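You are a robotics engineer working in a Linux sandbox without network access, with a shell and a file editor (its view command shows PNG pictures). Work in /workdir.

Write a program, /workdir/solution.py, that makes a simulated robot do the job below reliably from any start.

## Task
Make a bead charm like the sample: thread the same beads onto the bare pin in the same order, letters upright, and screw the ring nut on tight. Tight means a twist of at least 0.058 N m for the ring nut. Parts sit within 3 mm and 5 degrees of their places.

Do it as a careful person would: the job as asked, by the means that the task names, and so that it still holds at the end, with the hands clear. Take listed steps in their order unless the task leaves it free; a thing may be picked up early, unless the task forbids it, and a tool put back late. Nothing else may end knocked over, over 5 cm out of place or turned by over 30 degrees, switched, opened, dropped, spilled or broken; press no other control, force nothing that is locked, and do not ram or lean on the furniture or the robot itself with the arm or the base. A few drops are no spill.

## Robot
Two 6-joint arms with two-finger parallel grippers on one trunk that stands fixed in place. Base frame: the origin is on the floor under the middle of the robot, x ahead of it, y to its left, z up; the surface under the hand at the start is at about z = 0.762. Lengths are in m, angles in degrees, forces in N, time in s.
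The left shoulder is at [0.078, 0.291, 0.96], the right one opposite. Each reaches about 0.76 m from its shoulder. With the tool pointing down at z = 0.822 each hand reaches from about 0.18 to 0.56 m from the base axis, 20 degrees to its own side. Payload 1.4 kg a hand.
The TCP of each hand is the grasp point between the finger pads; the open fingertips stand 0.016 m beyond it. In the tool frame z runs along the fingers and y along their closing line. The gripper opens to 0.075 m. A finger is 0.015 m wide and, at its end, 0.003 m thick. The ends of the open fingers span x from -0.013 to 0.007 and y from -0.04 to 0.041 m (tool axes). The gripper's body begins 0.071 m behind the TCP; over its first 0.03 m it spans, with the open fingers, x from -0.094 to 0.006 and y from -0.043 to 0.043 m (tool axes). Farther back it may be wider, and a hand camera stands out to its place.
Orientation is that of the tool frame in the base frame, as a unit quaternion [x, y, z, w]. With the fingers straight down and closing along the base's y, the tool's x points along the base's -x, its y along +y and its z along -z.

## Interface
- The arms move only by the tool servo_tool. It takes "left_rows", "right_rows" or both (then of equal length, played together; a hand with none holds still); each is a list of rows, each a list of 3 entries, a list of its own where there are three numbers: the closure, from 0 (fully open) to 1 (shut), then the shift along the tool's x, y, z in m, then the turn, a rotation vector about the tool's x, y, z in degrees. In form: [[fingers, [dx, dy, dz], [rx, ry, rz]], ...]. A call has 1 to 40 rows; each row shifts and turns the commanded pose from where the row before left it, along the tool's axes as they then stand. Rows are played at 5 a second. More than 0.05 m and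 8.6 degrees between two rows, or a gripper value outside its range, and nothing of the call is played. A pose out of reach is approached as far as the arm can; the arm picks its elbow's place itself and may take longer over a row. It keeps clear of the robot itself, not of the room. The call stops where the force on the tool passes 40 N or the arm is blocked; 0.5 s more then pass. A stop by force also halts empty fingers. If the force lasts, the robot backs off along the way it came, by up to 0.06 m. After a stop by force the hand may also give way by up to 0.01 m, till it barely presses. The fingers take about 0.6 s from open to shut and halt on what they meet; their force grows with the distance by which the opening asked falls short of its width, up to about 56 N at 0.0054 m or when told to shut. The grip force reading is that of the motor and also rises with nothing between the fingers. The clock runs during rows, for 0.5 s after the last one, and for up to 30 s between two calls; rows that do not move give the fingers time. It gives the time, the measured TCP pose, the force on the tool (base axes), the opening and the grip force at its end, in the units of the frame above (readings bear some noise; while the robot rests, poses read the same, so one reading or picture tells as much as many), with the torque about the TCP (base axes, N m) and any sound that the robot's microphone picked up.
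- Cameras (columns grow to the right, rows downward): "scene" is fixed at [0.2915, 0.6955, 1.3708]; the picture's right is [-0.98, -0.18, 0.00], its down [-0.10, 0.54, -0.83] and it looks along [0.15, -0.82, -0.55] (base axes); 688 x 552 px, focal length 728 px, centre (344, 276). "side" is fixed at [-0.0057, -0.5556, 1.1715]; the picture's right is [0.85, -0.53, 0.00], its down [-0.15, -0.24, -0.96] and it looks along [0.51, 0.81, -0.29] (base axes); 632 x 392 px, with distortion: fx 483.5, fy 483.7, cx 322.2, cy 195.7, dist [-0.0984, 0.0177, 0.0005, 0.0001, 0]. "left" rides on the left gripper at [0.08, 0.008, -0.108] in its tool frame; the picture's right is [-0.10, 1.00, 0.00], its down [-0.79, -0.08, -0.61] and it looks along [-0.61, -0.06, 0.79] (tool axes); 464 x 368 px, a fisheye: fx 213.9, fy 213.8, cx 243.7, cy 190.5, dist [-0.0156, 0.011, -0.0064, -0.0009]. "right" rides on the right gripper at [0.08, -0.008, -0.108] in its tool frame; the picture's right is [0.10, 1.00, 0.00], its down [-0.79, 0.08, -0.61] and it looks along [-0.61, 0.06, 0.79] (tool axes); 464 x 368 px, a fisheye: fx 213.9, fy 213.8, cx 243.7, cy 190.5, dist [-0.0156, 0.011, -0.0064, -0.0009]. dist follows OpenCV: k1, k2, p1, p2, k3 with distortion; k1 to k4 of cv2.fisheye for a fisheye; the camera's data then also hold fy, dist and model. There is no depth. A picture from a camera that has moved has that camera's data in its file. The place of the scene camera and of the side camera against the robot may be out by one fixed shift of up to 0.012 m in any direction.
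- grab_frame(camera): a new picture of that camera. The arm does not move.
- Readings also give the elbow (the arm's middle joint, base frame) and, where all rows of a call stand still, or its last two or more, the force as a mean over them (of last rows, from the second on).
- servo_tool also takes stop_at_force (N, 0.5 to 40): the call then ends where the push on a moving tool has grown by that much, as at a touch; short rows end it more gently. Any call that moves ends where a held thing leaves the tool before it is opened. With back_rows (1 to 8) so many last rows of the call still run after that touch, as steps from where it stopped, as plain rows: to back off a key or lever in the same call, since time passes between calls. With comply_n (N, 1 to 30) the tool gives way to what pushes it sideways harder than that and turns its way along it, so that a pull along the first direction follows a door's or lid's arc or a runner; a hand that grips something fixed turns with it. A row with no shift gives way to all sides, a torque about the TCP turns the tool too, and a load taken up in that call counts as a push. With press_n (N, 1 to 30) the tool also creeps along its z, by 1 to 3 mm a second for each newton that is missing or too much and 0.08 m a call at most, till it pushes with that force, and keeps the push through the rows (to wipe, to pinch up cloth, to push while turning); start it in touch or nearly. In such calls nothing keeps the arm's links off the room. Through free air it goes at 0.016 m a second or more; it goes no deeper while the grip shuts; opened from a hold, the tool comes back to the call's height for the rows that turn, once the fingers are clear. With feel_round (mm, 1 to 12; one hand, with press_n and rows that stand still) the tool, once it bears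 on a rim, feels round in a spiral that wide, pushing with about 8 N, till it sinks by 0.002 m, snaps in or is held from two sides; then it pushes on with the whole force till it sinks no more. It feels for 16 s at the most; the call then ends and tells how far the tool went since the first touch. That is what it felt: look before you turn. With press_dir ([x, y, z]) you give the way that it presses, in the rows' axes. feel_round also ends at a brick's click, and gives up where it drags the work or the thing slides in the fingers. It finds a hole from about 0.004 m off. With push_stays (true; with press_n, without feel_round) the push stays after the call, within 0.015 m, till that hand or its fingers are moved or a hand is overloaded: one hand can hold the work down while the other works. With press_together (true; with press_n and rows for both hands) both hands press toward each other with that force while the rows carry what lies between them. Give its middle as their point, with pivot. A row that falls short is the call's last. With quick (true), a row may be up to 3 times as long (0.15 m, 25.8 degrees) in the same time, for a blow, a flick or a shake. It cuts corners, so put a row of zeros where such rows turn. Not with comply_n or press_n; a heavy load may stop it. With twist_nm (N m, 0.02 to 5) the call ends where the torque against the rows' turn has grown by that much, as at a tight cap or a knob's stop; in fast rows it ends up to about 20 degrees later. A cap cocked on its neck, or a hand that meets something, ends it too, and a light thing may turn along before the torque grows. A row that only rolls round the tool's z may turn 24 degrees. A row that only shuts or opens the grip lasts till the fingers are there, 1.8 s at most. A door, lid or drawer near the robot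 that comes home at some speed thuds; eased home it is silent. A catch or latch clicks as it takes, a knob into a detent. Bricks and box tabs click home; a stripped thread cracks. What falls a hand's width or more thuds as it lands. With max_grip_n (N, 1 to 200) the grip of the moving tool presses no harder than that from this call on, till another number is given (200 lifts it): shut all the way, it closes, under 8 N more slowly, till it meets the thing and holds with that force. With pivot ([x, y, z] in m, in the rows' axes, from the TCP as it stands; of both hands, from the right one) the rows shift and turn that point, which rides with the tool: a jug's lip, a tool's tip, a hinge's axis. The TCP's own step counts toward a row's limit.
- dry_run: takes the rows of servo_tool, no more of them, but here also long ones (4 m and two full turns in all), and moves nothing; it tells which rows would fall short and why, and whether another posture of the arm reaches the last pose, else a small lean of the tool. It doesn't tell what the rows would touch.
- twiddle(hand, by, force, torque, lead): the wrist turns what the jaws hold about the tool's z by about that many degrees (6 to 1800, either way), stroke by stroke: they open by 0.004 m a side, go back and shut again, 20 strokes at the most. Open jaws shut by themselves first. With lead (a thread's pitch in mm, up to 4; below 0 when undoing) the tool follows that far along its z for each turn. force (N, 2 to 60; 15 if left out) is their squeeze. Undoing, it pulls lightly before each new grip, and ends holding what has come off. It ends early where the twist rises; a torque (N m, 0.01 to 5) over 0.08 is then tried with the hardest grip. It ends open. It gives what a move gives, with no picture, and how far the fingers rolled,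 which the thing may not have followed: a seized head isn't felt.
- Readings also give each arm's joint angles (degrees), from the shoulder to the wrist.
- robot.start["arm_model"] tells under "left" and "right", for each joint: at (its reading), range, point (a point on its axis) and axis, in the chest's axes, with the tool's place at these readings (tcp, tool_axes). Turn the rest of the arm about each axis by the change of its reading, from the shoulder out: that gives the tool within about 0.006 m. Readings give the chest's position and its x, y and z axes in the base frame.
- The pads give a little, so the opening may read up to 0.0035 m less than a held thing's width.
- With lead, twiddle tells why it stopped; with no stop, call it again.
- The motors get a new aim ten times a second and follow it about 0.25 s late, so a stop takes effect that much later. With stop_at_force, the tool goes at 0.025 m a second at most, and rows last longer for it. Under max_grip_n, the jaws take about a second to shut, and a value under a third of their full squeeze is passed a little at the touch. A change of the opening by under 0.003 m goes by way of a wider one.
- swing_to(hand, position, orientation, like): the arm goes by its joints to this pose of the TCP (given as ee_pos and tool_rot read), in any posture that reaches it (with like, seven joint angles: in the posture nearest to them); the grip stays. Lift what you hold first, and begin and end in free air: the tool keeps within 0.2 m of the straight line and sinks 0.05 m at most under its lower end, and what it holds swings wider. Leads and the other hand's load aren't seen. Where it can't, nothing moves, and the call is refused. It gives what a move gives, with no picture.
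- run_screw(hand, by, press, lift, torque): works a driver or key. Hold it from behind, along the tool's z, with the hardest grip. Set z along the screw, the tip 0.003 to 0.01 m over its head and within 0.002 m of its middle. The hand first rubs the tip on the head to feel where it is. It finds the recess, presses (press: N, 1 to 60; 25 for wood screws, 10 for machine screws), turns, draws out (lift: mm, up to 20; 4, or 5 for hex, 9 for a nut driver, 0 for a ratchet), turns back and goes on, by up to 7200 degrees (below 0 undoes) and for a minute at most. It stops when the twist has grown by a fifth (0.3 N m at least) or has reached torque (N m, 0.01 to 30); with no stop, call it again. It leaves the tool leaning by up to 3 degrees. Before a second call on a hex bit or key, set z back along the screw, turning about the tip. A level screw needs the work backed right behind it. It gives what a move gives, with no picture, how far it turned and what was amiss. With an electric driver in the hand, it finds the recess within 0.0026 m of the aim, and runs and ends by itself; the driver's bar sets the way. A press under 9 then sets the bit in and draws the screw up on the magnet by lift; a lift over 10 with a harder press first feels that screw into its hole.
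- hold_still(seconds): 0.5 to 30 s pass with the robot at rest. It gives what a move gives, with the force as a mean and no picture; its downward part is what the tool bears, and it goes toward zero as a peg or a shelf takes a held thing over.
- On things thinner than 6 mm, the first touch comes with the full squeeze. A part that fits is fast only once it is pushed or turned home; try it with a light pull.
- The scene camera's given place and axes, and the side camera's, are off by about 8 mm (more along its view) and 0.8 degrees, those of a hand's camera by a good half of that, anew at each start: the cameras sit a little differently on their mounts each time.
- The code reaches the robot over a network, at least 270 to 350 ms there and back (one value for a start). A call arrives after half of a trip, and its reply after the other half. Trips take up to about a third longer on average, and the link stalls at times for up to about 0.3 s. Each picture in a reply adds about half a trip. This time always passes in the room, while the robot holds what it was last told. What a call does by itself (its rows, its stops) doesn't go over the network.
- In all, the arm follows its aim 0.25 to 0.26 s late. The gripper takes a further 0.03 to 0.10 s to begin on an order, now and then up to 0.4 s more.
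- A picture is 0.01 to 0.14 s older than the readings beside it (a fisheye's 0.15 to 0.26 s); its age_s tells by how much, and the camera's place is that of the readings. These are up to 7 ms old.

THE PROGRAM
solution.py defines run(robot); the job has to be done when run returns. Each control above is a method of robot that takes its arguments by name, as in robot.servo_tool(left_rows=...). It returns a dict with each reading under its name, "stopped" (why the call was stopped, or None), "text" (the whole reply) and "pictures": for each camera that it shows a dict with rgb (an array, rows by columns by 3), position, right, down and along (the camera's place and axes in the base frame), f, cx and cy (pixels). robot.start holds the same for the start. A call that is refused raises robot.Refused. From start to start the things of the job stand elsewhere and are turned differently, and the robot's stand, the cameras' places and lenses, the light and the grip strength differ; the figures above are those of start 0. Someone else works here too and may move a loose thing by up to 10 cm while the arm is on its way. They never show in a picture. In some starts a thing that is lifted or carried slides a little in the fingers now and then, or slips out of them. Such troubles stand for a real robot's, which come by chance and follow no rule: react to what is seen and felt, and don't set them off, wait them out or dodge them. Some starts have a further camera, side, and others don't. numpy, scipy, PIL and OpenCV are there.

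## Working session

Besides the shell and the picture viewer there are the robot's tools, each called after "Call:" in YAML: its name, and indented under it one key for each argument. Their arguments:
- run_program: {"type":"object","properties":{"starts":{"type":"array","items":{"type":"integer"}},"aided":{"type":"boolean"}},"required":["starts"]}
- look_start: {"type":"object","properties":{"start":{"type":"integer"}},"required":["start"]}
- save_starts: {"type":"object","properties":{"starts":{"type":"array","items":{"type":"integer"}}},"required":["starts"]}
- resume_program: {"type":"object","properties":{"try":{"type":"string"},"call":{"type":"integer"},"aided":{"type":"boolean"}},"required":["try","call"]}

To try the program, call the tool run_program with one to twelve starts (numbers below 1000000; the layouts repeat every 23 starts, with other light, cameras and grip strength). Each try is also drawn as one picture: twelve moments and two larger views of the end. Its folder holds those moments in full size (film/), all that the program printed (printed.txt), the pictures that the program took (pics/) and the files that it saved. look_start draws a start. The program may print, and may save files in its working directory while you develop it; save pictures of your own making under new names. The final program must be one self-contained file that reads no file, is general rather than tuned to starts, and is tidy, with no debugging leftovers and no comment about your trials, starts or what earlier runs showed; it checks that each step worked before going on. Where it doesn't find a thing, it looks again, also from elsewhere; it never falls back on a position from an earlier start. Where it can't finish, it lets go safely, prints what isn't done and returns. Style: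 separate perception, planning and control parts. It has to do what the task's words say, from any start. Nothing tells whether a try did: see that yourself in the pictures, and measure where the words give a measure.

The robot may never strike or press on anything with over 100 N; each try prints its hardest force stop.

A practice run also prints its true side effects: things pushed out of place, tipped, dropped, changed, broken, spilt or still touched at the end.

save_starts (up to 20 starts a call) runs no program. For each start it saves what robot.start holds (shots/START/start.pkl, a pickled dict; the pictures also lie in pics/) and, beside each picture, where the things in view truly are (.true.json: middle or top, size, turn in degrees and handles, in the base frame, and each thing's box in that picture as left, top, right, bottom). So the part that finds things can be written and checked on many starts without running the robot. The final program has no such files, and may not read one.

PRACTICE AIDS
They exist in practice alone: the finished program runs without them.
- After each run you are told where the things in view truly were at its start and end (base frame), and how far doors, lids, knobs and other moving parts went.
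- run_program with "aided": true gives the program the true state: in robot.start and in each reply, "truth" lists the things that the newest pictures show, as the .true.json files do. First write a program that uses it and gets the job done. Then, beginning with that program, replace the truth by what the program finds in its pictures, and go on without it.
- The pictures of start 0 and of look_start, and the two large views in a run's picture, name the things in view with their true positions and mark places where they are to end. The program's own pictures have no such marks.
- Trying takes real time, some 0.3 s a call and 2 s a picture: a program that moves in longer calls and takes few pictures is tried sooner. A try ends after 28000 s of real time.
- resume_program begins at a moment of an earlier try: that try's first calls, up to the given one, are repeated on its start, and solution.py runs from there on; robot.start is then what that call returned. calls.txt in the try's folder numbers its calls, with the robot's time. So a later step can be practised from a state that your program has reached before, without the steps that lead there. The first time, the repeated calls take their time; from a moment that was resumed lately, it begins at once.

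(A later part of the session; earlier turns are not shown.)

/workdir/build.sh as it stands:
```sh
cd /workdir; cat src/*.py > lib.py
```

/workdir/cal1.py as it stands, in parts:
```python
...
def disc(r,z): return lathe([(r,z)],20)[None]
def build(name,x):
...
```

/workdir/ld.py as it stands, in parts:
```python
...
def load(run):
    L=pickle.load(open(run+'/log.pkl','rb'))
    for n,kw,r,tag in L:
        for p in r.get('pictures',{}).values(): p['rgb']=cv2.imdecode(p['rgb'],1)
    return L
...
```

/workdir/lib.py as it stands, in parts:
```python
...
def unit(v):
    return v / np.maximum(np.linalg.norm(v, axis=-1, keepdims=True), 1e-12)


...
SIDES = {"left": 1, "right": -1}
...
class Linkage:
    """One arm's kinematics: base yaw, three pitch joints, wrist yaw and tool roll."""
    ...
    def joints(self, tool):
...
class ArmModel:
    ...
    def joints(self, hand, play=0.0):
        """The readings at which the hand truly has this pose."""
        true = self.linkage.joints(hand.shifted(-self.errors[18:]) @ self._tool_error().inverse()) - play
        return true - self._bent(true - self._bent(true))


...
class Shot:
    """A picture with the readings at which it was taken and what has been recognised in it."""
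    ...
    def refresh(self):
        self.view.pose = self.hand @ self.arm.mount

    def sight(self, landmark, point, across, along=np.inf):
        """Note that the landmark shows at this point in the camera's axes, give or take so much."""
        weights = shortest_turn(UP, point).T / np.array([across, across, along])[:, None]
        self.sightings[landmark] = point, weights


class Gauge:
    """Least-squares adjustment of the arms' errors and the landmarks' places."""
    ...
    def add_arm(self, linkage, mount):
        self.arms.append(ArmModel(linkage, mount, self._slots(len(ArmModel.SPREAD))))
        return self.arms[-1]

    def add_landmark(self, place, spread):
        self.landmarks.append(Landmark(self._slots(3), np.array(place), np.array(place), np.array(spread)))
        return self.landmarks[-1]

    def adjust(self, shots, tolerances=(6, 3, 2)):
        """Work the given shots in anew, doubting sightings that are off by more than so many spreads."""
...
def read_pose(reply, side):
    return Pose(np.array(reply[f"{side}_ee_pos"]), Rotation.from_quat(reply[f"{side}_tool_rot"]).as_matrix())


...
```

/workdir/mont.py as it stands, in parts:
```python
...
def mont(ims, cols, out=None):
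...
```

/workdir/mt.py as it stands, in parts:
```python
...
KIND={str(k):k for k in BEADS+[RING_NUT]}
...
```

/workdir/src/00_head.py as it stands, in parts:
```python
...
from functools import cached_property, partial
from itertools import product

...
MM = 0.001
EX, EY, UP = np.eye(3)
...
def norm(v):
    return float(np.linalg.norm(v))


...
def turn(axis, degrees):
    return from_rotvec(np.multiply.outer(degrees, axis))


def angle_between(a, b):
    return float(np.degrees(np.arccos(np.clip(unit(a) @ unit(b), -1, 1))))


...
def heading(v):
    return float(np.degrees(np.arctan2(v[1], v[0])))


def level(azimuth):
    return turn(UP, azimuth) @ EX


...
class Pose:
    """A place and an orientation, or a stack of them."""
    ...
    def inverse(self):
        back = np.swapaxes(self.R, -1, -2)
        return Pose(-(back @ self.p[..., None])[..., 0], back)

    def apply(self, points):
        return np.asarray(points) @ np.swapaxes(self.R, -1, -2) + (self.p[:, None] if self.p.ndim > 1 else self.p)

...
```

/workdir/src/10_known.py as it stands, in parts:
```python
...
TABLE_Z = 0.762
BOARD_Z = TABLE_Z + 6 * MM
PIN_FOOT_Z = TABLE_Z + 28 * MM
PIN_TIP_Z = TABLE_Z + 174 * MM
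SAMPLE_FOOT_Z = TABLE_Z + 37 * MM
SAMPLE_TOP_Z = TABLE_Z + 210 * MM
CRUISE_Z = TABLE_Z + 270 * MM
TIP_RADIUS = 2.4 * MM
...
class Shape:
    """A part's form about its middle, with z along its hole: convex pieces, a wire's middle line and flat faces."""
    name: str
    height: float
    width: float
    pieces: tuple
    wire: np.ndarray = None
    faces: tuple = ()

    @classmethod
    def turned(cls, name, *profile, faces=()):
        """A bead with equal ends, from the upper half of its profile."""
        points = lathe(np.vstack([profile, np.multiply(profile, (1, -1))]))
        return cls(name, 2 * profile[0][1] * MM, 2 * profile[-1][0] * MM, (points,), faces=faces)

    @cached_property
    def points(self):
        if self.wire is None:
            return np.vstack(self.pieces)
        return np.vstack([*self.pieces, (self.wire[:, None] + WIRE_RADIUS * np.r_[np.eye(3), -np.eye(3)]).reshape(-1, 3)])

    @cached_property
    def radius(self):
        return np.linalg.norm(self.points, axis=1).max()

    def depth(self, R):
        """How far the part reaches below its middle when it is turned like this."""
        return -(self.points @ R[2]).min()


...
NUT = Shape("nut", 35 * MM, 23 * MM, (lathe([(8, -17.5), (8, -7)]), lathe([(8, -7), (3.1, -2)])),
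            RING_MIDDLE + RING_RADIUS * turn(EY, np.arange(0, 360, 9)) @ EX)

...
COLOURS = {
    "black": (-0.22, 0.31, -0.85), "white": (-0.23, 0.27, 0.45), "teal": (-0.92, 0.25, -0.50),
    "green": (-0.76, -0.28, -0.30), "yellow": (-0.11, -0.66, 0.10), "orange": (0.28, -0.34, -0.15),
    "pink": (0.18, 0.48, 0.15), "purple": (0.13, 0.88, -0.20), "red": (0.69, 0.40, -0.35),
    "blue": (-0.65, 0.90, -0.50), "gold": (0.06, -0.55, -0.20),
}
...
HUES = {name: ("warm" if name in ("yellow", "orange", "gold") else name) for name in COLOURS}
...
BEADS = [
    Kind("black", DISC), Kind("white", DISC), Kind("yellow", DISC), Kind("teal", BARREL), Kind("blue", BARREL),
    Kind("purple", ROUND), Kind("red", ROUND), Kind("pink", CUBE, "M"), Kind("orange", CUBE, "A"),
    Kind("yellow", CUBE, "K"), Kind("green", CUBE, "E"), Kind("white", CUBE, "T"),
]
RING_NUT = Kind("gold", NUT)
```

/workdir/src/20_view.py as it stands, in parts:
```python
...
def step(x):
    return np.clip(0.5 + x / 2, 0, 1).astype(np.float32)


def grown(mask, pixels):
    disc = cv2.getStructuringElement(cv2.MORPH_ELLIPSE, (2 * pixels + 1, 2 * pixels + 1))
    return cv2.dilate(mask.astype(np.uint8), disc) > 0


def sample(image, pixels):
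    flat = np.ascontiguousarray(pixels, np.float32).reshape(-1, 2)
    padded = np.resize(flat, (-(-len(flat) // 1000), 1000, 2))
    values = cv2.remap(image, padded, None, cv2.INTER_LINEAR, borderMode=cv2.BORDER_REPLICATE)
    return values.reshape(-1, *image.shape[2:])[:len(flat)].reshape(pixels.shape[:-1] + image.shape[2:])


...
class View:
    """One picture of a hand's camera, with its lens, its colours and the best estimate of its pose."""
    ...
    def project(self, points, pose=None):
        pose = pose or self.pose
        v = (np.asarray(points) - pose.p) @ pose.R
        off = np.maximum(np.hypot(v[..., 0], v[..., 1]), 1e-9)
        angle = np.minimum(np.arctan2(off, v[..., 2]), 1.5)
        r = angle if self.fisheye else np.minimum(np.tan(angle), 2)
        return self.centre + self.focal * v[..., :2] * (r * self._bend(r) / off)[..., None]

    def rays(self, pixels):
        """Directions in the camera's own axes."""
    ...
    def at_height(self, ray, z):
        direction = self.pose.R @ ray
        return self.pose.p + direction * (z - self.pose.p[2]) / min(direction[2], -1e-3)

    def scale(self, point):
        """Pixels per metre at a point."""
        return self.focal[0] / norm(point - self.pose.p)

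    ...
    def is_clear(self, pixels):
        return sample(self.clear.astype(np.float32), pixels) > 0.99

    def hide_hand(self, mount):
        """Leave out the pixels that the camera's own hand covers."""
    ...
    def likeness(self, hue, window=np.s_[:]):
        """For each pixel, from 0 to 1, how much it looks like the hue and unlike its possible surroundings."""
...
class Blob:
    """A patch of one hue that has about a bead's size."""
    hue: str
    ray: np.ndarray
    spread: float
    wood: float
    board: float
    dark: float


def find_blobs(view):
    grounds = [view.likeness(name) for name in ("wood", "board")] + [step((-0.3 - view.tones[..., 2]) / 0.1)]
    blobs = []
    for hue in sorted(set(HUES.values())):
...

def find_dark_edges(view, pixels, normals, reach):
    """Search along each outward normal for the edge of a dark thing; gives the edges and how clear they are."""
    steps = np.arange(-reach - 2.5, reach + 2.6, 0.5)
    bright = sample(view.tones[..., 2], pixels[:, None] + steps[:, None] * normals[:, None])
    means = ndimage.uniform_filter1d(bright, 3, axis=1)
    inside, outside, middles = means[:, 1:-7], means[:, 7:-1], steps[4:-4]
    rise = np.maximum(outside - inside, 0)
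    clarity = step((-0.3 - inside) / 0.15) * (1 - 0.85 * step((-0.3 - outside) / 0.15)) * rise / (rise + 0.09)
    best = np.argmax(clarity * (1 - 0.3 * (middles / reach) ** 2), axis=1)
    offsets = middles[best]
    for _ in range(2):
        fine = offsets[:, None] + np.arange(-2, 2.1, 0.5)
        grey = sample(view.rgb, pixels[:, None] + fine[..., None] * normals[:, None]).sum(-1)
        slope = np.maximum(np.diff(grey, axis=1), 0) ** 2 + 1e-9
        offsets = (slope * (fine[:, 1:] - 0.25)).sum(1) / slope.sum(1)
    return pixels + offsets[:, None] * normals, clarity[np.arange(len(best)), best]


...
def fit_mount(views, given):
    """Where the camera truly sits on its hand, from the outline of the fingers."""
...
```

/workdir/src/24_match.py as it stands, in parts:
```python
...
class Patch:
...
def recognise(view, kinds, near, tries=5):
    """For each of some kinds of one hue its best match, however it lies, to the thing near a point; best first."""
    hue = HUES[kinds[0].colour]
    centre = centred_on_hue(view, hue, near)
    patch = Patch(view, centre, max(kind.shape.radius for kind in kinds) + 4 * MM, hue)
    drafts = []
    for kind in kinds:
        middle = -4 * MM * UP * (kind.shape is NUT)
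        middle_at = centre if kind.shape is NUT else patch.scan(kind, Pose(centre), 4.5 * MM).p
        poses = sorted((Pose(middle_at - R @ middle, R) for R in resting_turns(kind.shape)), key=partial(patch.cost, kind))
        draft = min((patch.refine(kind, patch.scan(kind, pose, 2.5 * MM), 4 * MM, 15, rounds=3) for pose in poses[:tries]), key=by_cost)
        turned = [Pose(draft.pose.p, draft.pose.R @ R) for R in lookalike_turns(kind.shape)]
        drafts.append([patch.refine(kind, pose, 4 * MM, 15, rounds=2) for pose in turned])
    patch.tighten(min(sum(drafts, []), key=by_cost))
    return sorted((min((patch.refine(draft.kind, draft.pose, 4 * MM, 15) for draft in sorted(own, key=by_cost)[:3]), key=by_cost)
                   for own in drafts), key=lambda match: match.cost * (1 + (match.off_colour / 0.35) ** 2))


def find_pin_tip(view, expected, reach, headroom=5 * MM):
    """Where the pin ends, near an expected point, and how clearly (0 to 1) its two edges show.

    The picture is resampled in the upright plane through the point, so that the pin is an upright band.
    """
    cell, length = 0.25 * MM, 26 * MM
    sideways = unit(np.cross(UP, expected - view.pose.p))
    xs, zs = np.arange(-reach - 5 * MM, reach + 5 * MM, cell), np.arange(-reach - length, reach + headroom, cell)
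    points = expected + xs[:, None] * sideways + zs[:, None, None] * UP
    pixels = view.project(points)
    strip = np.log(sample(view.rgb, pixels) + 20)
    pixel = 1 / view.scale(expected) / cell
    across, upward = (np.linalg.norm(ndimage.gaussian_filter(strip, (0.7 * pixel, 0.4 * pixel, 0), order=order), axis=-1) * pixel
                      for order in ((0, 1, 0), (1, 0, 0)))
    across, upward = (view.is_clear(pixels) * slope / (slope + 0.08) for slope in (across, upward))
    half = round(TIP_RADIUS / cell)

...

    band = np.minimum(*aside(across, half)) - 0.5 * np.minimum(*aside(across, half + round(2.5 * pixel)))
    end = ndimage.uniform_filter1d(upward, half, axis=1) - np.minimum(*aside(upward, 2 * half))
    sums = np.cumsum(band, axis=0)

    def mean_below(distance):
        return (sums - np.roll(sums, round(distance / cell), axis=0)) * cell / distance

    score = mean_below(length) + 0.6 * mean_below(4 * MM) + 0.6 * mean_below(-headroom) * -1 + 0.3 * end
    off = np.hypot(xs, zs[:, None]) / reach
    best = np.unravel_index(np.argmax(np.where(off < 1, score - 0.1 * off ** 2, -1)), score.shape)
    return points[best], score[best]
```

View /workdir/v/b.png

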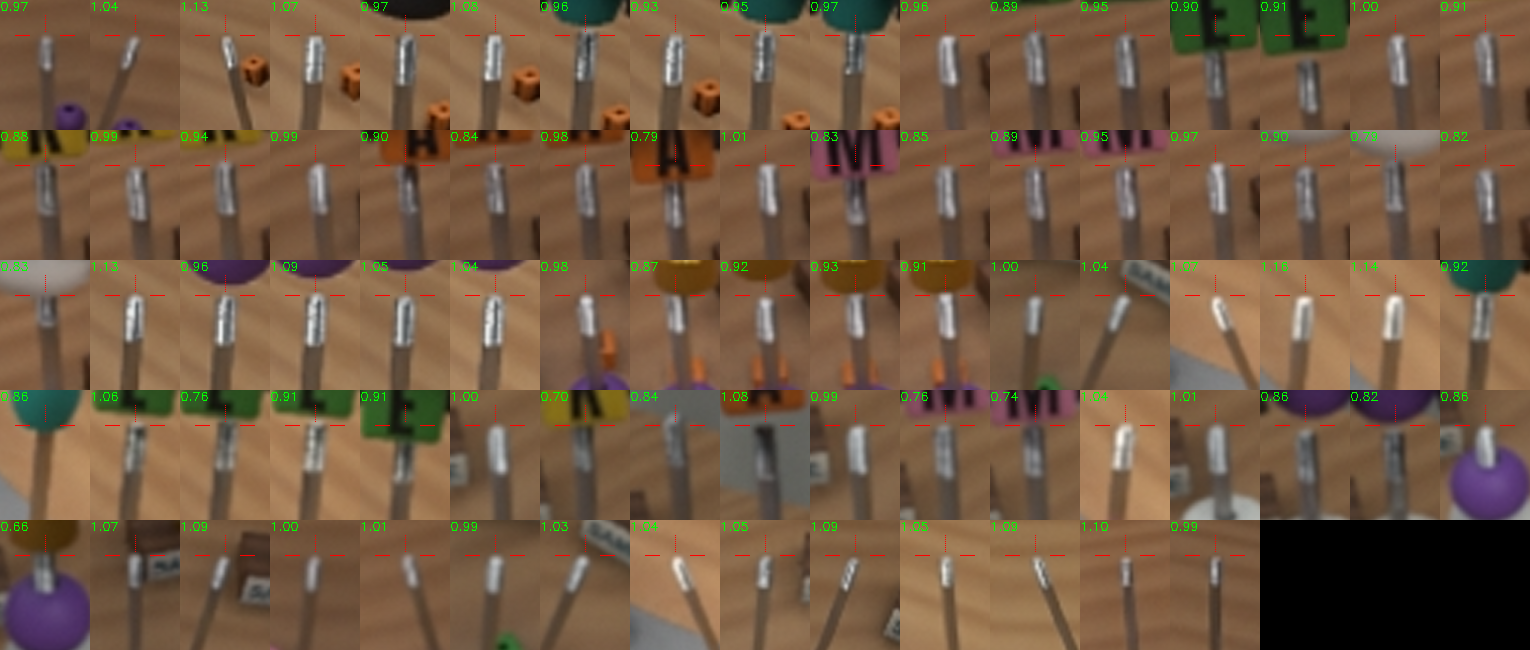

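```bash
cd /workdir && python - <<'E'
s=open('src/10_known.py').read()
s=s.replace("    faces: tuple = ()\n","    faces: tuple = ()\n    centroid: np.ndarray = field(default_factory=lambda: np.zeros(3))\n")
s=s.replace("np.arange(0, 360, 9)) @ EX)","np.arange(0, 360, 9)) @ EX, centroid=-4.5 * MM * UP)")
s=s.replace("SAMPLE_TOP_Z = TABLE_Z + 210 * MM\n","STACK_LENGTH = 137 * MM\n")
open('src/10_known.py','w').write(s)
s=open('src/24_match.py').read()
s=s.replace("        middle = -4 * MM * UP * (kind.shape is NUT)\n","").replace("middle_at - R @ middle","middle - R @ kind.shape.centroid").replace("middle_at","middle")
open('src/24_match.py','w').write(s)
E
cat > src/32_chart.py <<'E'
# ======================================================================================
# Perception: the table and what stands on it
# ======================================================================================

CHART_CORNER, CHART_CELL, CHART_SIZE = np.array([0.10, -0.50]), 2.5 * MM, (480, 320)


def chart_cells(points):
    return (points[..., :2] - CHART_CORNER) / CHART_CELL


def chart_points(z):
    rows, columns = np.indices(CHART_SIZE)
    return np.dstack([CHART_CORNER[0] + CHART_CELL * columns, CHART_CORNER[1] + CHART_CELL * rows, np.full(CHART_SIZE, z)])


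def distance_to(region):
    """For each cell of the chart the distance to the region, negative inside it."""
    outside, inside = (cv2.distanceTransform(m.astype(np.uint8), cv2.DIST_L2, 5) for m in (~region, region))
    return CHART_CELL * np.clip(np.where(region, 0.5 - inside, outside - 0.5), -400, 400)


def opened(region, radius):
    """The region without its parts that are too narrow for a disc."""
    return distance_to(distance_to(region) < -radius) < radius


def filled(outline):
    return cv2.fillConvexPoly(np.zeros(CHART_SIZE, np.uint8), np.int32(16 * outline).reshape(-1, 2), 1, shift=4) > 0


def chart_votes(views, ground, z):
    """For each cell, how many views show a kind of ground there, and how many show the cell at all."""
    points, votes, seen = chart_points(z), 0.0, 0.0
    for view in views:
        pixels = view.project(points)
        weight = view.is_clear(pixels) * step((0.6 - np.linalg.norm(points - view.pose.p, axis=-1)) / 0.15)
        votes, seen = votes + weight * sample(view.likeness(ground), pixels), seen + weight
    return votes, seen


def chart_table(views, fixtures):
    """The distances from each cell to the bead board and to the clutter, which is whatever else hides the table."""
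    wood, seen = chart_votes(views, "wood", TABLE_Z)
    table = filled(cv2.convexHull(cv2.findNonZero(np.uint8(opened(wood > 0.4 * seen + 0.2, 15 * MM)))))
    unknown = np.all([np.linalg.norm(chart_points(0)[..., :2] - place[:2], axis=-1) > 45 * MM for place in fixtures], axis=0)
    grey, seen_higher = chart_votes(views, "board", BOARD_Z)
    patches, count = ndimage.label(opened((grey > 0.45 * seen_higher + 0.1) & table & unknown, 8 * MM))
    board = np.zeros(CHART_SIZE, bool)
    if count:
        largest = patches == 1 + np.argmax(np.bincount(patches.ravel())[1:])
        board = filled(cv2.boxPoints(cv2.minAreaRect(cv2.findNonZero(np.uint8(largest)))))
    clutter = opened((wood < np.minimum(0.15 * seen, 0.5) + 0.01) & ~board & unknown, 20 * MM)
    return distance_to(board), distance_to(clutter)


def find_sample(views):
    """The foot of the upright row of coloured beads."""
    cells, votes = chart_points(0)[::2, ::2], 0.0
    for view in views:
        coloured = np.max([view.likeness(hue) for hue in set(HUES.values()) - {"black", "white"}], axis=0) * view.clear
        heights = SAMPLE_FOOT_Z + STACK_LENGTH * np.linspace(0.05, 0.95, 10)
        votes = votes + np.mean([sample(coloured, view.project(cells + z * UP)) for z in heights], axis=0) ** 2
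    peaks = ndimage.gaussian_filter(votes, 1) - ndimage.gaussian_filter(votes, 6)
    near = peaks >= 0.7 * peaks.max()
    near = ndimage.label(near)[0]
    near = near == near.flat[np.argmax(peaks)]
    return np.average(cells[near], axis=0, weights=peaks[near]) + SAMPLE_FOOT_Z * UP


def bead_evidence(views, kind, feet):
    """From -1 to 1, how much the views speak for the bead standing upright on each of the points."""
    shape, total, count = kind.shape, 0.0, 0.0
    heights = shape.height * np.linspace(0.15, 0.85, 5)
    for view in views:
        facing = level(heading(view.pose.p - feet[0]) + np.linspace(-45, 45, 5))
        pixels = view.project(feet[:, None, None] + heights[:, None, None] * UP + 0.46 * shape.width * facing)
        off = (sample(view.tones, pixels) - COLOURS[kind.colour] + 0.15 * UP) * (1, 1, 0.6 if kind.colour in ("black", "white") else 0.15)
        best = np.sort(np.linalg.norm(off, axis=-1), axis=-1)[..., :3].mean(-1)
        weight = view.is_clear(pixels).all(-1) * (view.scale(feet[0]) / 1000) ** 2
        total, count = total + np.sum(weight * np.clip(1 - best / 0.25, -1, 1), axis=1), count + weight.sum(1)
    return total / (count + 0.5)


def read_stack(views, foot):
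    """The beads that fill a pin, from the bottom up, and the evidence for the least certain of them."""
    slack = 3
    rises = np.arange(-slack, round(STACK_LENGTH / MM) + slack + 1)
    evidence = {kind: bead_evidence(views, kind, foot + MM * rises[:, None] * UP) for kind in BEADS}
    stacks = {index: (0.0, [], 1.0) for index in range(2 * slack + 1)}
    for index in range(len(rises)):
        if index not in stacks:
            continue
        score, kinds, weakest = stacks[index]
        for kind, values in evidence.items():
            height = round(kind.shape.height / MM)
            longer = score + height * values[index], kinds + [kind], min(weakest, values[index])
            stacks[index + height] = max(stacks.get(index + height, longer), longer, key=lambda stack: stack[0])
    return max((stacks[index] for index in range(len(rises) - 2 * slack - 1, len(rises))), key=lambda stack: stack[0])[1:]


@dataclass(eq=False)
class Thing:
    """A loose part, or the pin's gold collar; its landmark is the middle of what shows of it."""
    hue: str
    mark: Landmark
    kind: Kind = None
    R: np.ndarray = field(default_factory=lambda: np.eye(3))

    @property
    def pose(self):
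        return Pose(self.mark.place - self.R @ self.kind.shape.centroid, self.R)


class Scene:
    """What the pictures so far tell about the things on the table."""
    BEAD_Z = TABLE_Z + 11 * MM

    def __init__(self):
        self.gauge, self.things = Gauge(), []
        self.collar = self.tip = self.sample = self.board = self.clutter = None

    def ground(self, point):
        on_board = self.board is not None and sample(self.board, chart_cells(point[None]))[0] < 0
        return BOARD_Z if on_board else TABLE_Z

    def add_thing(self, hue, place):
        self.things.append(Thing(hue, self.gauge.add_landmark(place, (0.05, 0.05, 3 * MM))))
        return self.things[-1]

    def take_in(self, shots, gates=(2.5, 1.2)):
        """Find the known things among the shots' blobs, within ever fewer degrees, and adjust to them."""
        for shot in shots:
            if shot not in self.gauge.shots:
                shot.view.hide_hand(shot.arm.mount)
                shot.blobs = find_blobs(shot.view)
                self.gauge.shots.append(shot)
        for gate in gates:
            for shot, thing in product(shots, self.things + [self.collar] * bool(self.collar)):
                point = shot.view.pose.inverse().apply(thing.mark.place)
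                blobs = [blob for blob in shot.blobs if blob.hue == thing.hue and blob.is_bead_sized(norm(point))]
                nearest = min(blobs, key=lambda blob: angle_between(blob.ray, point), default=None)
                shot.sightings.pop(thing.mark, None)
                if nearest and angle_between(nearest.ray, point) < gate:
                    doubt = 2 if thing.hue in ("white", "black") or thing.kind is RING_NUT or thing is self.collar else 1
                    shot.sight(thing.mark, nearest.ray * norm(point), doubt * max(0.8 * MM, 0.003 * norm(point)))
            self.gauge.adjust(shots, (4 * gate, 2 * gate))

    def _clusters(self, shots, wanted, z, radius, support):
        """Hues and places on which the wanted blobs of at least so many shots agree."""
        found = []
        for shot in shots:
            places = [(blob, shot.view.at_height(blob.ray, z)) for blob in shot.blobs if wanted(blob)]
            found += [(shot, blob.hue, place) for blob, place in places if blob.is_bead_sized(norm(place - shot.view.pose.p))
                      and shot.view.pose.p[2] - z > 0.33 * norm(place - shot.view.pose.p)]
        while found:
            groups = [{other[0]: other for other in found if other[1] == hue and norm(other[2] - place) < radius}
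                      for _, hue, place in found]
            group = list(max(groups, key=len).values())
            if len(group) < support:
                return
            hue, place = group[0][1], np.median([member[2] for member in group], axis=0)
            found = [other for other in found if other[1] != hue or norm(other[2] - place) > 1.6 * radius]
            yield hue, place

    def discover(self, shots, support):
        """Add the things that the shots show and that are not yet known; gives them."""
        new = []
        for hue, place in self._clusters(shots, lambda blob: blob.wood + blob.board > 0.4, self.BEAD_Z, 8 * MM, support):
            taken = [thing.mark.place for thing in self.things if thing.hue == hue or hue in ("black", "white")]
            if (all(norm(place - other) > 13 * MM for other in taken) and norm((place - self.sample)[:2]) > 35 * MM
                    and norm((place - self.collar.mark.place)[:2]) > 28 * MM):
                new.append(self.add_thing(hue, place))
        self.take_in(shots)
        return new

    def survey(self, shots):
        """Calibrate the arms on the beads that are alone in their hue, then find all the rest; False without a pin."""
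        self.things, self.collar = [], None
        self.take_in(shots, ())
        hues = [HUES[kind.colour] for kind in BEADS]
        for hue in (hue for hue in hues if hues.count(hue) == 1 and hue != "black"):
            clusters = self._clusters(shots, lambda blob: blob.hue == hue and blob.wood + blob.board > 0.7, self.BEAD_Z, 0.05, 3)
            for _, place in islice(clusters, 1):
                self.add_thing(hue, place)
        self.take_in(shots, (12, 6, 3, 1.5))
        collars = self._clusters(shots, lambda blob: blob.hue == "warm" and blob.dark > 0.6, COLLAR_Z, 10 * MM, 2)
        for hue, place in islice(collars, 1):
            self.collar = Thing(hue, self.gauge.add_landmark(place, (0.05, 0.05, 2 * MM)))
        if not self.collar:
            return False
        views = [shot.view for shot in shots]
        self.sample = find_sample(views)
        self.discover(shots, 2)
        self.discover(shots, 2)
        self.tip = self.gauge.add_landmark(np.r_[self.collar.mark.place[:2], PIN_TIP_Z], (2 * MM, 2 * MM, 0.3 * MM))
        for reach in (12 * MM, 5 * MM):
            for shot in shots:
                self.sight_tip(shot, reach)
            self.gauge.adjust(shots)
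        self.sample = find_sample(views)
        self.board, self.clutter = chart_table(views, (self.sample, self.tip.place))
        return True

    def sight_tip(self, shot, reach):
        """Look for the pin's free end in a shot; tells whether it showed."""
        view, distance = shot.view, norm(self.tip.place - shot.view.pose.p)
        shot.sightings.pop(self.tip, None)
        if distance > 0.35 or view.pose.p[2] - PIN_TIP_Z > 0.85 * distance or not view.is_clear(view.project(self.tip.place[None]))[0]:
            return False
        point, clarity = find_pin_tip(view, self.tip.place, reach)
        if clarity > 0.65:
            shot.sight(self.tip, view.pose.inverse().apply(point), 0.002 * distance)
        return clarity > 0.65


E
python - <<'E'
s=open('/workdir/src/20_view.py').read()
s=s.replace('''    dark: float

''','''    dark: float

    def is_bead_sized(self, distance):
        return 10 * MM < self.spread * distance < 30 * MM

''')
open('/workdir/src/20_view.py','w').write(s)
s=open('/workdir/src/00_head.py').read().replace('import product','import islice, product'); open('/workdir/src/00_head.py','w').write(s)
s=open('/workdir/src/10_known.py').read().replace('PIN_FOOT_Z =','COLLAR_Z = TABLE_Z + 25 * MM\nPIN_FOOT_Z ='); open('/workdir/src/10_known.py','w').write(s)
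E
sh build.sh
cat > ev3.py <<'E'
from mt import *
import sys
def survey_of(run):
    st,P=raw(run); sc=Scene(); shots=[]
    for s in SIDES:
        link=Linkage(np.array(st['chest position'])+(0.06,0.3*SIDES[s],0)); given=read_pose(st,s).inverse()@View(st['pictures'][s],0).pose
        S=[(View(p,r[s+'_opening']),r) for c,p,r,tag,T in P if c==s and tag=='survey']
        arm=sc.gauge.add_arm(link,fit_mount([v for v,r in S],given))
        for v,r in S: sh=Shot(arm,v,link.joints(read_pose(r,s))); sh.refresh(); shots.append(sh)
    return sc,shots,[T for c,p,r,tag,T in P if tag=='survey'][-1]
def rigid(A,B):
    a,b=A.mean(0),B.mean(0); z=np.sum(((A-a)[:,0]-1j*(A-a)[:,1])*((B-b)[:,0]+1j*(B-b)[:,1])); R=turn(UP,np.degrees(np.angle(z))); return Pose((b-R@a)*[1,1,0],R)
def align(sc,T):
    tr={n:np.array(t['centre']) for n,t in T.items() if n in KIND}
    pairs=[(th.mark.place,c) for th in sc.things for n,c in tr.items() if HUES[KIND[n].colour]==th.hue and th.hue not in('warm','white','black') and norm(th.mark.place-c)<.06]
    return rigid(*map(np.array,zip(*pairs))),tr
if __name__=='__main__':
  ims=[]
  for run in RUNS[int(sys.argv[1])::2]:
    sc,shots,T=survey_of(run); t0=time.time(); ok=sc.survey(shots); t1=time.time()-t0
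    X,tr=align(sc,T); E=[]; extra=[]; left=dict(tr)
    for th in sc.things:
        p=X.apply(th.mark.place); n=min((n for n in tr if HUES[KIND[n].colour]==th.hue),key=lambda n:norm(tr[n]-p))
        if norm(tr[n]-p)<.012 and n in left: E.append(norm((tr[n]-p)[:2])); left.pop(n)
        else: extra.append((th.hue,(p*1e3).round().tolist(),sum(th.mark in s.sightings for s in shots)))
    order,w=read_stack([s.view for s in shots],sc.sample)
    print(run[9:],ok,'%.0fs'%t1,'err',np.percentile(E,[50,100])*1e3,'tip',(X.apply(sc.tip.place)-T['charm pin']['centre'])[:2]*1e3,sum(sc.tip in s.sightings for s in shots),'col %.0f'%(sc.collar.mark.place[2]*1e3),'smp',(X.apply(sc.sample)-T['sample charm']['centre'])[:2]*1e3,''.join(k.letter or k.colour[0] for k in order),'%.2f'%w,'MISS'*bool(left),list(left) or '',extra or '')
    P=chart_points(TABLE_Z); num=0;den=1e-6
    for s in shots: px=s.view.project(P); w=s.view.is_clear(px)/np.linalg.norm(P-s.view.pose.p,axis=-1)**6; num=num+w[...,None]*sample(s.view.rgb,px); den=den+w[...,None]
    im=(num/den).astype(np.uint8)[...,::-1].copy(); im[abs(sc.board)<.002]=(255,0,0); im[abs(sc.clutter)<.002]=(0,0,255)
    for th in sc.things: cv2.circle(im,tuple(chart_cells(th.mark.place).astype(int)),6,(0,255,0))
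    ims.append(im[40:440,20:280].transpose(1,0,2)[::-1,::-1])
  pickle.dump(ims,open('ims%s.pkl'%sys.argv[1],'wb'))
E
cat > par.sh <<'E'
sh build.sh; export OMP_NUM_THREADS=1 OPENBLAS_NUM_THREADS=1; python $1.py 0 > c1.txt & python $1.py 1 > c2.txt; wait; cat c1.txt c2.txt; [ -n "$2" ] && python -c "
import pickle;from mont import *
I=pickle.load(open('ims0.pkl','rb'))+pickle.load(open('ims1.pkl','rb')); mont(I,$2,'v/a.png')"
E
sh par.sh ev3 4
```

```text
start1 True 10s err [0.89 1.79] tip [213.68 -97.44] 0 col 786 smp [0.57 1.36] btEKAMwp 0.19   [('pink', [700.0, 201.0, 768.0], 10), ('pink', [409.0, 230.0, 776.0], 8), ('warm', [461.0, 55.0, 785.0], 5), ('green', [775.0, -80.0, 773.0], 3), ('teal', [739.0, -66.0, 773.0], 3), ('black', [674.0, -42.0, 801.0], 9), ('black', [452.0, 83.0, 773.0], 2), ('black', [674.0, -42.0, 801.0], 9), ('green', [776.0, -30.0, 773.0], 2), ('teal', [739.0, -35.0, 773.0], 2), ('warm', [461.0, 55.0, 785.0], 5), ('black', [674.0, -42.0, 801.0], 9), ('black', [674.0, -42.0, 801.0], 9)]
start3 True 10s err [0.75 1.94] tip [3.34 0.64] 5 col 787 smp [3.02 0.87] btEKAMTp 0.26   [('pink', [408.0, 80.0, 777.0], 8), ('pink', [300.0, 176.0, 773.0], 6), ('warm', [508.0, -271.0, 771.0], 4), ('black', [543.0, -300.0, 801.0], 10), ('teal', [540.0, -298.0, 817.0], 10), ('green', [541.0, -298.0, 835.0], 10), ('black', [544.0, -301.0, 800.0], 7), ('teal', [541.0, -299.0, 817.0], 4), ('green', [541.0, -297.0, 836.0], 5)]
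start5 True 7s err [0.7  1.86] tip [ 154.98 -162.87] 1 col 785 smp [-0.6   2.45] btEKAMwp 0.07   [('pink', [409.0, 180.0, 774.0], 9), ('pink', [382.0, -113.0, 771.0], 7), ('warm', [460.0, 5.0, 783.0], 4), ('black', [449.0, 37.0, 771.0], 4), ('black', [610.0, -165.0, 798.0], 10), ('green', [690.0, -234.0, 773.0], 2), ('teal', [608.0, -164.0, 815.0], 3), ('green', [618.0, -166.0, 825.0], 3), ('warm', [460.0, 5.0, 783.0], 4), ('black', [610.0, -165.0, 798.0], 10)]
start9 True 6s err [0.65 1.21] tip [  56.42 -163.38] 2 col 787 smp [ 1.64 -0.06] btEKAMwp 0.19   [('pink', [471.0, 206.0, 776.0], 10), ('pink', [670.0, 218.0, 769.0], 10), ('warm', [511.0, 55.0, 783.0], 4), ('green', [644.0, -171.0, 773.0], 2), ('teal', [617.0, -151.0, 773.0], 2), ('green', [641.0, -123.0, 774.0], 3), ('white', [520.0, 267.0, 783.0], 11), ('warm', [511.0, 55.0, 783.0], 4), ('white', [520.0, 267.0, 783.0], 11), ('teal', [571.0, -118.0, 814.0], 5)]
start12 True 6s err [0.78 1.1 ] tip [179.31 -65.45] 0 col 787 smp [0.73 1.69] btEKAMwp 0.15   [('pink', [516.0, 111.0, 769.0], 10), ('pink', [436.0, 265.0, 777.0], 8), ('warm', [461.0, 105.0, 784.0], 5), ('teal', [696.0, 63.0, 773.0], 3), ('black', [242.0, -24.0, 773.0], 2), ('green', [733.0, 31.0, 773.0], 2), ('teal', [699.0, 35.0, 773.0], 2), ('green', [729.0, 76.0, 774.0], 3), ('warm', [625.0, 2.0, 772.0], 3), ('pink', [868.0, 14.0, 773.0], 2)]
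start15 True 6s err [1.12 3.03] tip [ -27.75 -267.07] 1 col 788 smp [3.73 0.88] btEKAMwp 0.02   [('pink', [512.0, 19.0, 769.0], 10), ('pink', [409.0, 279.0, 776.0], 6), ('warm', [461.0, 105.0, 782.0], 4)]
start19 True 6s err [0.44 1.98] tip [159.36 -74.09] 0 col 787 smp [ 0.67 -0.96] btEKAMwp 0.08   [('pink', [388.0, 68.0, 775.0], 8), ('warm', [460.0, -95.0, 783.0], 6), ('teal', [628.0, -176.0, 813.0], 10), ('warm', [609.0, -214.0, 774.0], 2), ('black', [459.0, -68.0, 773.0], 2), ('green', [634.0, -177.0, 828.0], 3), ('teal', [628.0, -176.0, 813.0], 10), ('white', [658.0, 159.0, 768.0], 10), ('white', [658.0, 159.0, 768.0], 10), ('teal', [628.0, -176.0, 813.0], 10), ('green', [712.0, -244.0, 773.0], 2), ('teal', [628.0, -176.0, 813.0], 4), ('teal', [628.0, -176.0, 813.0], 10), ('white', [658.0, 159.0, 768.0], 10)]
start22 True 5s err [2.   5.47] tip [195.48 -46.13] 2 col 780 smp [1.17 3.43] tEKAMwpw -0.41 MISS ['ring nut'] [('pink', [448.0, 257.0, 774.0], 8), ('warm', [523.0, -129.0, 765.0], 12), ('pink', [369.0, 112.0, 770.0], 6), ('warm', [412.0, 58.0, 782.0], 4), ('green', [671.0, -3.0, 774.0], 3), ('black', [620.0, -12.0, 774.0], 2), ('black', [508.0, 280.0, 773.0], 2), ('warm', [412.0, 58.0, 782.0], 4), ('green', [667.0, 36.0, 774.0], 3)]Traceback (most recent call last):
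  File "/workdir/ev3.py", line 26, in <module>
    order,w=read_stack([s.view for s in shots],sc.sample)
            ~~~~~~~~~~^^^^^^^^^^^^^^^^^^^^^^^^^^^^^^^^^^^
  File "/workdir/lib.py", line 967, in read_stack
    evidence = {kind: bead_evidence(views, kind, foot + MM * rises[:, None] * UP) for kind in BEADS}
                                                 ~~~~~^~~~~~~~~~~~~~~~~~~~~~~~~~
TypeError: unsupported operand type(s) for +: 'NoneType' and 'float'
```

View /workdir/v/a.png

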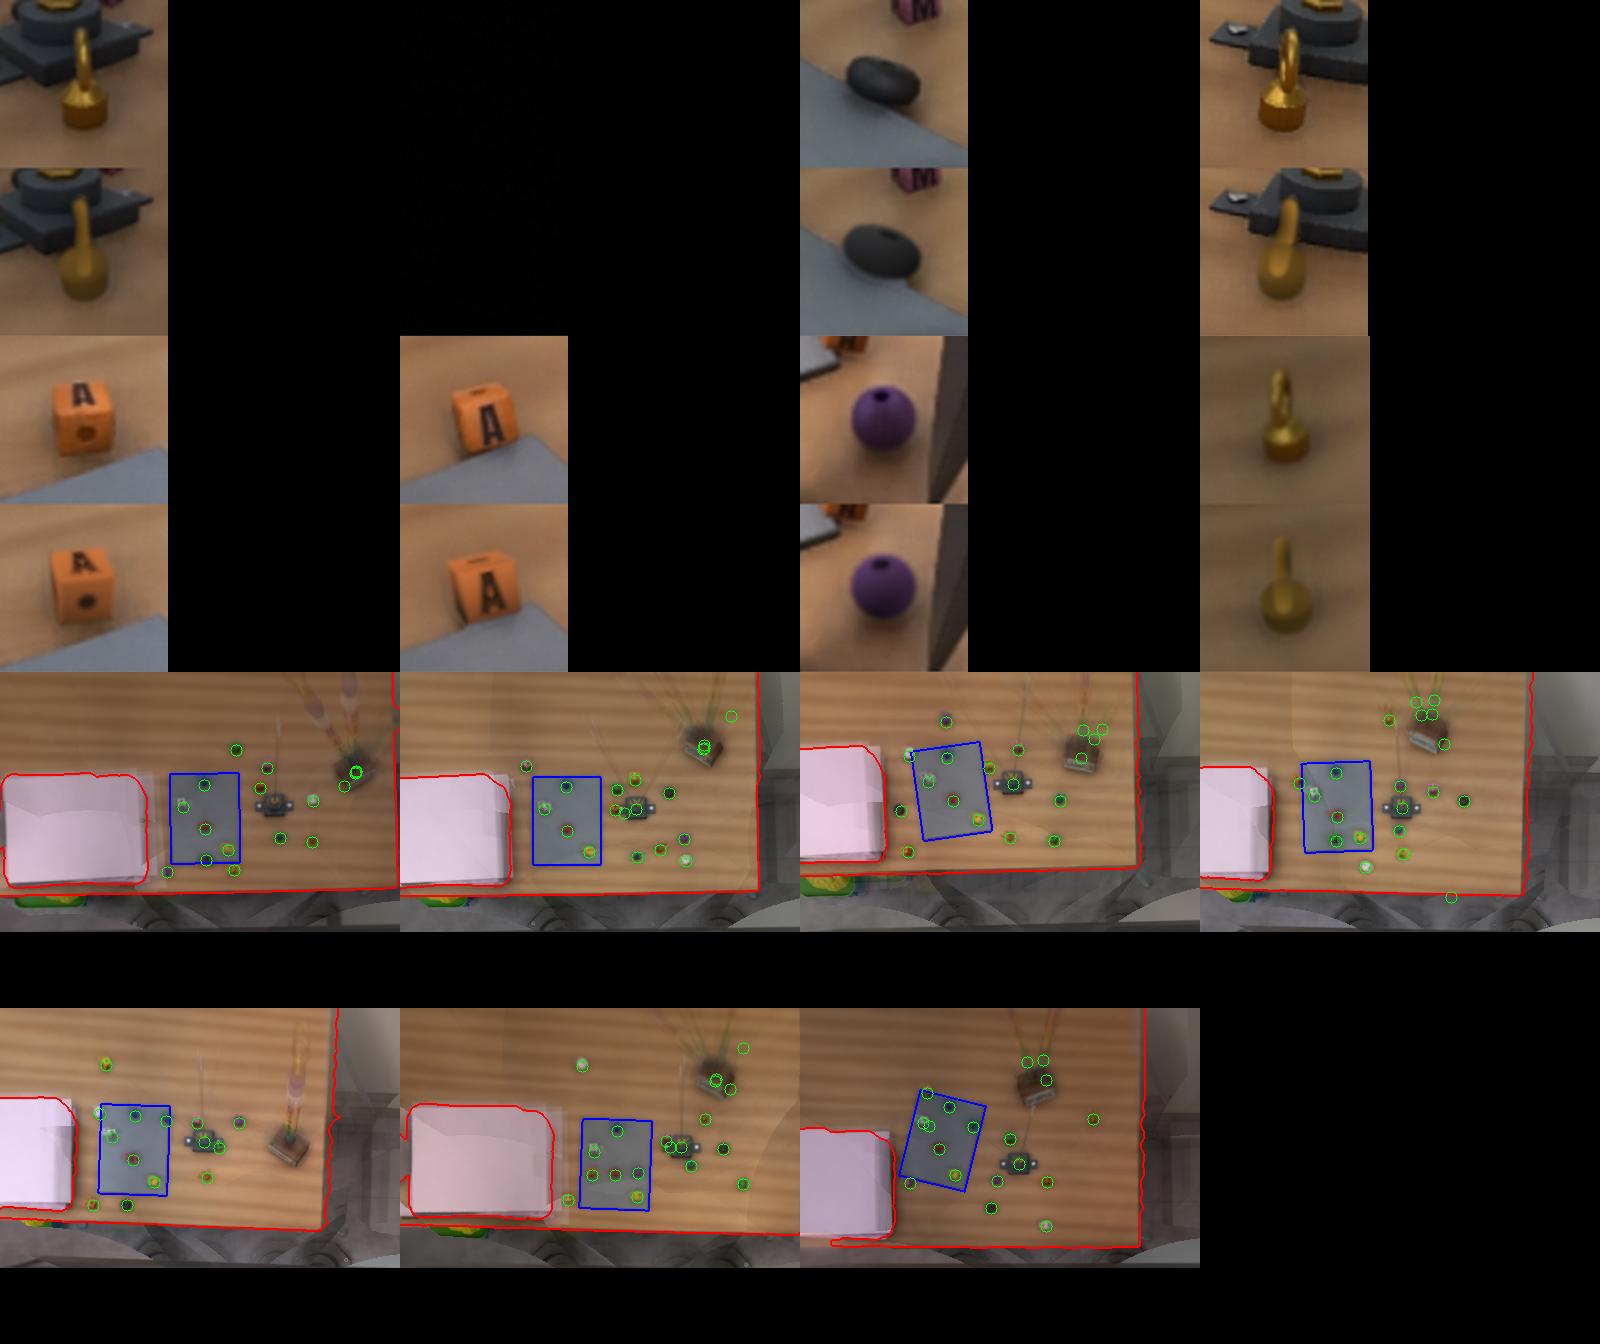

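```bash
cd /workdir && python - <<'E'
s=open('src/20_view.py').read()
a=s.index('@dataclass(eq=False)\nclass Blob'); b=s.index('def find_dark_edges')
s=s[:a]+'''@dataclass(eq=False)
class Blob:
    """A patch of one hue; `alone` is the share of its surroundings that is bare table or board."""
    hue: str
    ray: np.ndarray
    spread: float
    alone: float

    def is_bead_sized(self, distance):
        return 10 * MM < self.spread * distance < 30 * MM


def find_blobs(view):
    ground = np.maximum(view.likeness("wood"), view.likeness("board"))
    likenesses = {hue: view.likeness(hue) for hue in sorted(set(HUES.values()))}
    blobs = []
    for hue, likeness in likenesses.items():
        mask = cv2.morphologyEx(((likeness > 0.5) & view.clear).astype(np.uint8), cv2.MORPH_CLOSE, np.ones((3, 3)))
        for contour in cv2.findContours(mask, cv2.RETR_EXTERNAL, cv2.CHAIN_APPROX_SIMPLE)[0]:
            x, y, width, height = cv2.boundingRect(contour)
            if not (3 <= min(width, height) and max(width, height) <= min(80, 3.5 * min(width, height))):
                continue
            window = np.s_[max(y - 6, 0):y + height + 6, max(x - 6, 0):x + width + 6]
            corner = np.array([window[1].start, window[0].start])
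            body = cv2.fillConvexPoly(np.zeros_like(mask[window]), cv2.convexHull(contour - corner), 1) > 0
            fringe, ring = grown(body, 1), grown(body, 5) & ~grown(body, 2) & view.clear[window]
            prevailing = max(likenesses, key=lambda other: likenesses[other][window][body].sum())
            if prevailing in (hue, "black") and view.clear[window][fringe].all() and ring.any():
                weights = np.where(~grown(~body, 1), 1, likeness[window])[fringe]
                ray = unit(weights @ view.rays(np.argwhere(fringe)[:, ::-1] + corner))
                blobs.append(Blob(hue, ray, np.sqrt(weights.sum()) / view.focal[0], float(ground[window][ring].mean())))
    return blobs


'''+s[b:]
open('src/20_view.py','w').write(s)
s=open('src/32_chart.py').read()
a=s.index('    def _clusters')
s=s[:a]+'''    def _is_on_a_pin(self, shot, blob):
        """Whether the blob may belong to the sample or to what is threaded on the pin."""
        feet = [self.sample] * (self.sample is not None) + ([self.tip.place] if self.tip else [])
        points = [np.r_[foot[:2], z] for foot in feet for z in np.arange(COLLAR_Z, PIN_TIP_Z + 0.035, 4 * MM)]
        return any(norm(np.cross(point, blob.ray)) < 11 * MM for point in shot.view.pose.inverse().apply(np.reshape(points, (-1, 3))))

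    def _clusters(self, shots, wanted, z, radius, support):
        """Hues and places on which the wanted blobs of at least so many shots agree, best supported first."""
        found = []
        for shot, blob in ((shot, blob) for shot in shots for blob in shot.blobs if wanted(blob)):
            place = shot.view.at_height(blob.ray, z)
            distance = norm(place - shot.view.pose.p)
            if blob.is_bead_sized(distance) and shot.view.pose.p[2] - z > 0.33 * distance and not self._is_on_a_pin(shot, blob):
                found.append((shot, blob.hue, place))
        while found:
            groups = [{other[0]: other for other in found if other[1] == hue and norm(other[2] - place) < radius}
                      for _, hue, place in found]
            group = list(max(groups, key=len).values())
            if len(group) < support:
                return
            hue, place = group[0][1], np.median([member[2] for member in group], axis=0)
            found = [other for other in found if other[1] != hue or norm(other[2] - place) > 1.6 * radius]
            yield hue, place

    def discover(self, shots, support):
        """Add the things that so many of the shots show and that are not yet known; gives them."""
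        new = []
        for hue, place in self._clusters(shots, lambda blob: blob.alone > 0.3, self.BEAD_Z, 8 * MM, support):
            taken = [thing.mark.place for thing in self.things if thing.hue == hue or hue in ("black", "white")]
            if (all(norm(place - other) > 13 * MM for other in taken) and norm((place - self.sample)[:2]) > 35 * MM
                    and norm((place - self.tip.place)[:2]) > 30 * MM):
                new.append(self.add_thing(hue, place))
        self.take_in(shots)
        return new

    def survey(self, shots):
        """Calibrate the arms on the beads that are alone in their hue, then find all the rest; False without a pin."""
        self.take_in(shots, ())
        hues, views = [HUES[kind.colour] for kind in BEADS], [shot.view for shot in shots]
        for hue in (hue for hue in hues if hues.count(hue) == 1 and hue != "black"):
            clusters = self._clusters(shots, lambda blob: blob.hue == hue and blob.alone > 0.7, self.BEAD_Z, 0.05, 3)
            for _, place in islice(clusters, 1):
                self.add_thing(hue, place)
        self.take_in(shots, (12, 6, 3, 1.5))
        self.sample = find_sample(views)
        collars = [place for _, place in self._clusters(shots, lambda blob: blob.hue == "warm", COLLAR_Z, 10 * MM, 2)]
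        evidence = [sum(max(find_pin_tip(view, np.r_[place[:2], PIN_TIP_Z], 12 * MM)[1] - 0.6, 0) for view in views)
                    for place in collars]
        if max(evidence, default=0) < 0.4:
            return False
        collar = collars[np.argmax(evidence)]
        self.tip = self.gauge.add_landmark(np.r_[collar[:2], PIN_TIP_Z], (5 * MM, 5 * MM, 0.3 * MM))
        self.collar = Thing("warm", self.gauge.add_landmark(collar, (0.05, 0.05, 2 * MM)))
        for reach in (12 * MM, 5 * MM):
            for shot in shots:
                self.sight_tip(shot, reach)
            self.discover(shots, 2)
        self.sample = find_sample(views)
        self.board, self.clutter = chart_table(views, (self.sample, self.tip.place))
        return True

    def sight_tip(self, shot, reach):
        """Look for the pin's free end in a shot; tells whether it showed."""
        point, clarity = find_pin_tip(shot.view, self.tip.place, reach)
        shot.sightings.pop(self.tip, None)
        if clarity > 0.65:
            seen = shot.view.pose.inverse().apply(point)
            shot.sight(self.tip, seen, 0.002 * norm(seen))
        return clarity > 0.65


'''
open('src/32_chart.py','w').write(s)
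s=open('src/24_match.py').read()
s=s.replace('''    cell, length = 0.25 * MM, 26 * MM
''','''    cell, length = 0.25 * MM, 26 * MM
    if norm(expected - view.pose.p) > 0.35 or unit(view.pose.p - expected)[2] > 0.85:
        return expected, 0.0
''').replace("+ 0.6 * mean_below(-headroom) * -1","- 0.6 * mean_below(-headroom)")
open('src/24_match.py','w').write(s)
E
sh par.sh ev3 4 | cut -c1-260
```

```text
start1 True 8s err [1.19 2.25] tip [1.92 2.14] 6 col 787 smp [0.55 0.67] btEKAMwp 0.11   [('pink', [699.0, 200.0, 770.0], 6), ('pink', [410.0, 235.0, 774.0], 2)]
start4 True 8s err [0.97 1.95] tip [2.47 1.12] 6 col 787 smp [1.13 1.49] btEKAMwp 0.18   [('pink', [601.0, 197.0, 770.0], 4), ('pink', [359.0, 235.0, 775.0], 2)]
start8 True 10s err [0.74 1.73] tip [1.5  1.54] 4 col 787 smp [ 2.4  -0.21] btEKAMwp 0.17   [('black', [645.0, -187.0, 772.0], 4)]
start11 True 8s err [0.82 2.9 ] tip [0.57 1.86] 5 col 786 smp [1.05 1.91] btEKAMwp 0.20   [('white', [327.0, 433.0, 773.0], 2), ('white', [513.0, 185.0, 782.0], 11), ('white', [513.0, 185.0, 782.0], 11), ('black', [327.0, 558.0, 773.0], 3)]
start13 True 7s err [1.14 2.12] tip [-0.21  1.3 ] 6 col 786 smp [0.49 0.47] btEKAMwp 0.11   [('white', [333.0, 175.0, 773.0], 2), ('warm', [654.0, -171.0, 772.0], 3)]
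start17 True 9s err [1.13 2.26] tip [1.82 1.17] 6 col 786 smp [-0.82  0.88] btEKAMwp 0.18   [('white', [420.0, 75.0, 772.0], 2), ('black', [241.0, -8.0, 772.0], 2), ('black', [243.0, 94.0, 770.0], 2), ('white', [462.0, 184.0, 781.0], 8)]
start21 True 10s err [1.32 2.7 ] tip [1.17 1.52] 4 col 787 smp [1.86 1.1 ] btEKAMwp 0.16 MISS ['ring nut'] [('warm', [666.0, 175.0, 764.0], 10), ('pink', [479.0, 171.0, 774.0], 2), ('warm', [666.0, 175.0, 764.0], 10), ('white', [539.0, 214.0, 782.0], 11), ('wh
start3 True 9s err [0.72 1.87] tip [3.33 0.8 ] 5 col 787 smp [3.59 0.53] btEKAMTp 0.26   [('warm', [508.0, -270.0, 772.0], 4), ('pink', [300.0, 178.0, 773.0], 2)]
start5 True 8s err [0.47 1.12] tip [1.64 1.28] 6 col 787 smp [1.19 0.29] btEKAMwp 0.17   [('black', [450.0, 38.0, 771.0], 4)]
start9 True 7s err [0.4 1.5] tip [0.94 0.82] 5 col 787 smp [1.83 1.1 ] btEKAMwp 0.20   [('pink', [668.0, 216.0, 771.0], 4), ('pink', [472.0, 210.0, 775.0], 2), ('white', [520.0, 267.0, 783.0], 11), ('white', [520.0, 267.0, 783.0], 11), ('white', [520.0, 267.0,
start12 True 7s err [0.88 1.18] tip [3.67 1.74] 6 col 787 smp [0.66 2.12] btEKAMwp 0.27   [('black', [242.0, -24.0, 774.0], 2), ('pink', [514.0, 107.0, 773.0], 4), ('warm', [625.0, 2.0, 773.0], 3)]
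start15 True 7s err [0.73 2.13] tip [2.89 0.18] 6 col 786 smp [ 3.56 -0.25] btEKAMTp 0.17   [('warm', [425.0, -168.0, 804.0], 3), ('white', [463.0, 336.0, 782.0], 6)]
start19 True 9s err [0.57 1.57] tip [ 2.1  -0.33] 5 col 786 smp [ 1.43 -0.42] btEKAMTp 0.15   [('warm', [611.0, -214.0, 774.0], 2), ('white', [658.0, 159.0, 769.0], 10)]
start22 True 10s err [1.58 4.6 ] tip [3.55 3.05] 4 col 787 smp [2.1  2.64] tEKAMTp 0.23   [('pink', [449.0, 259.0, 773.0], 2), ('pink', [369.0, 112.0, 772.0], 2), ('black', [509.0, 283.0, 773.0], 2)]
```

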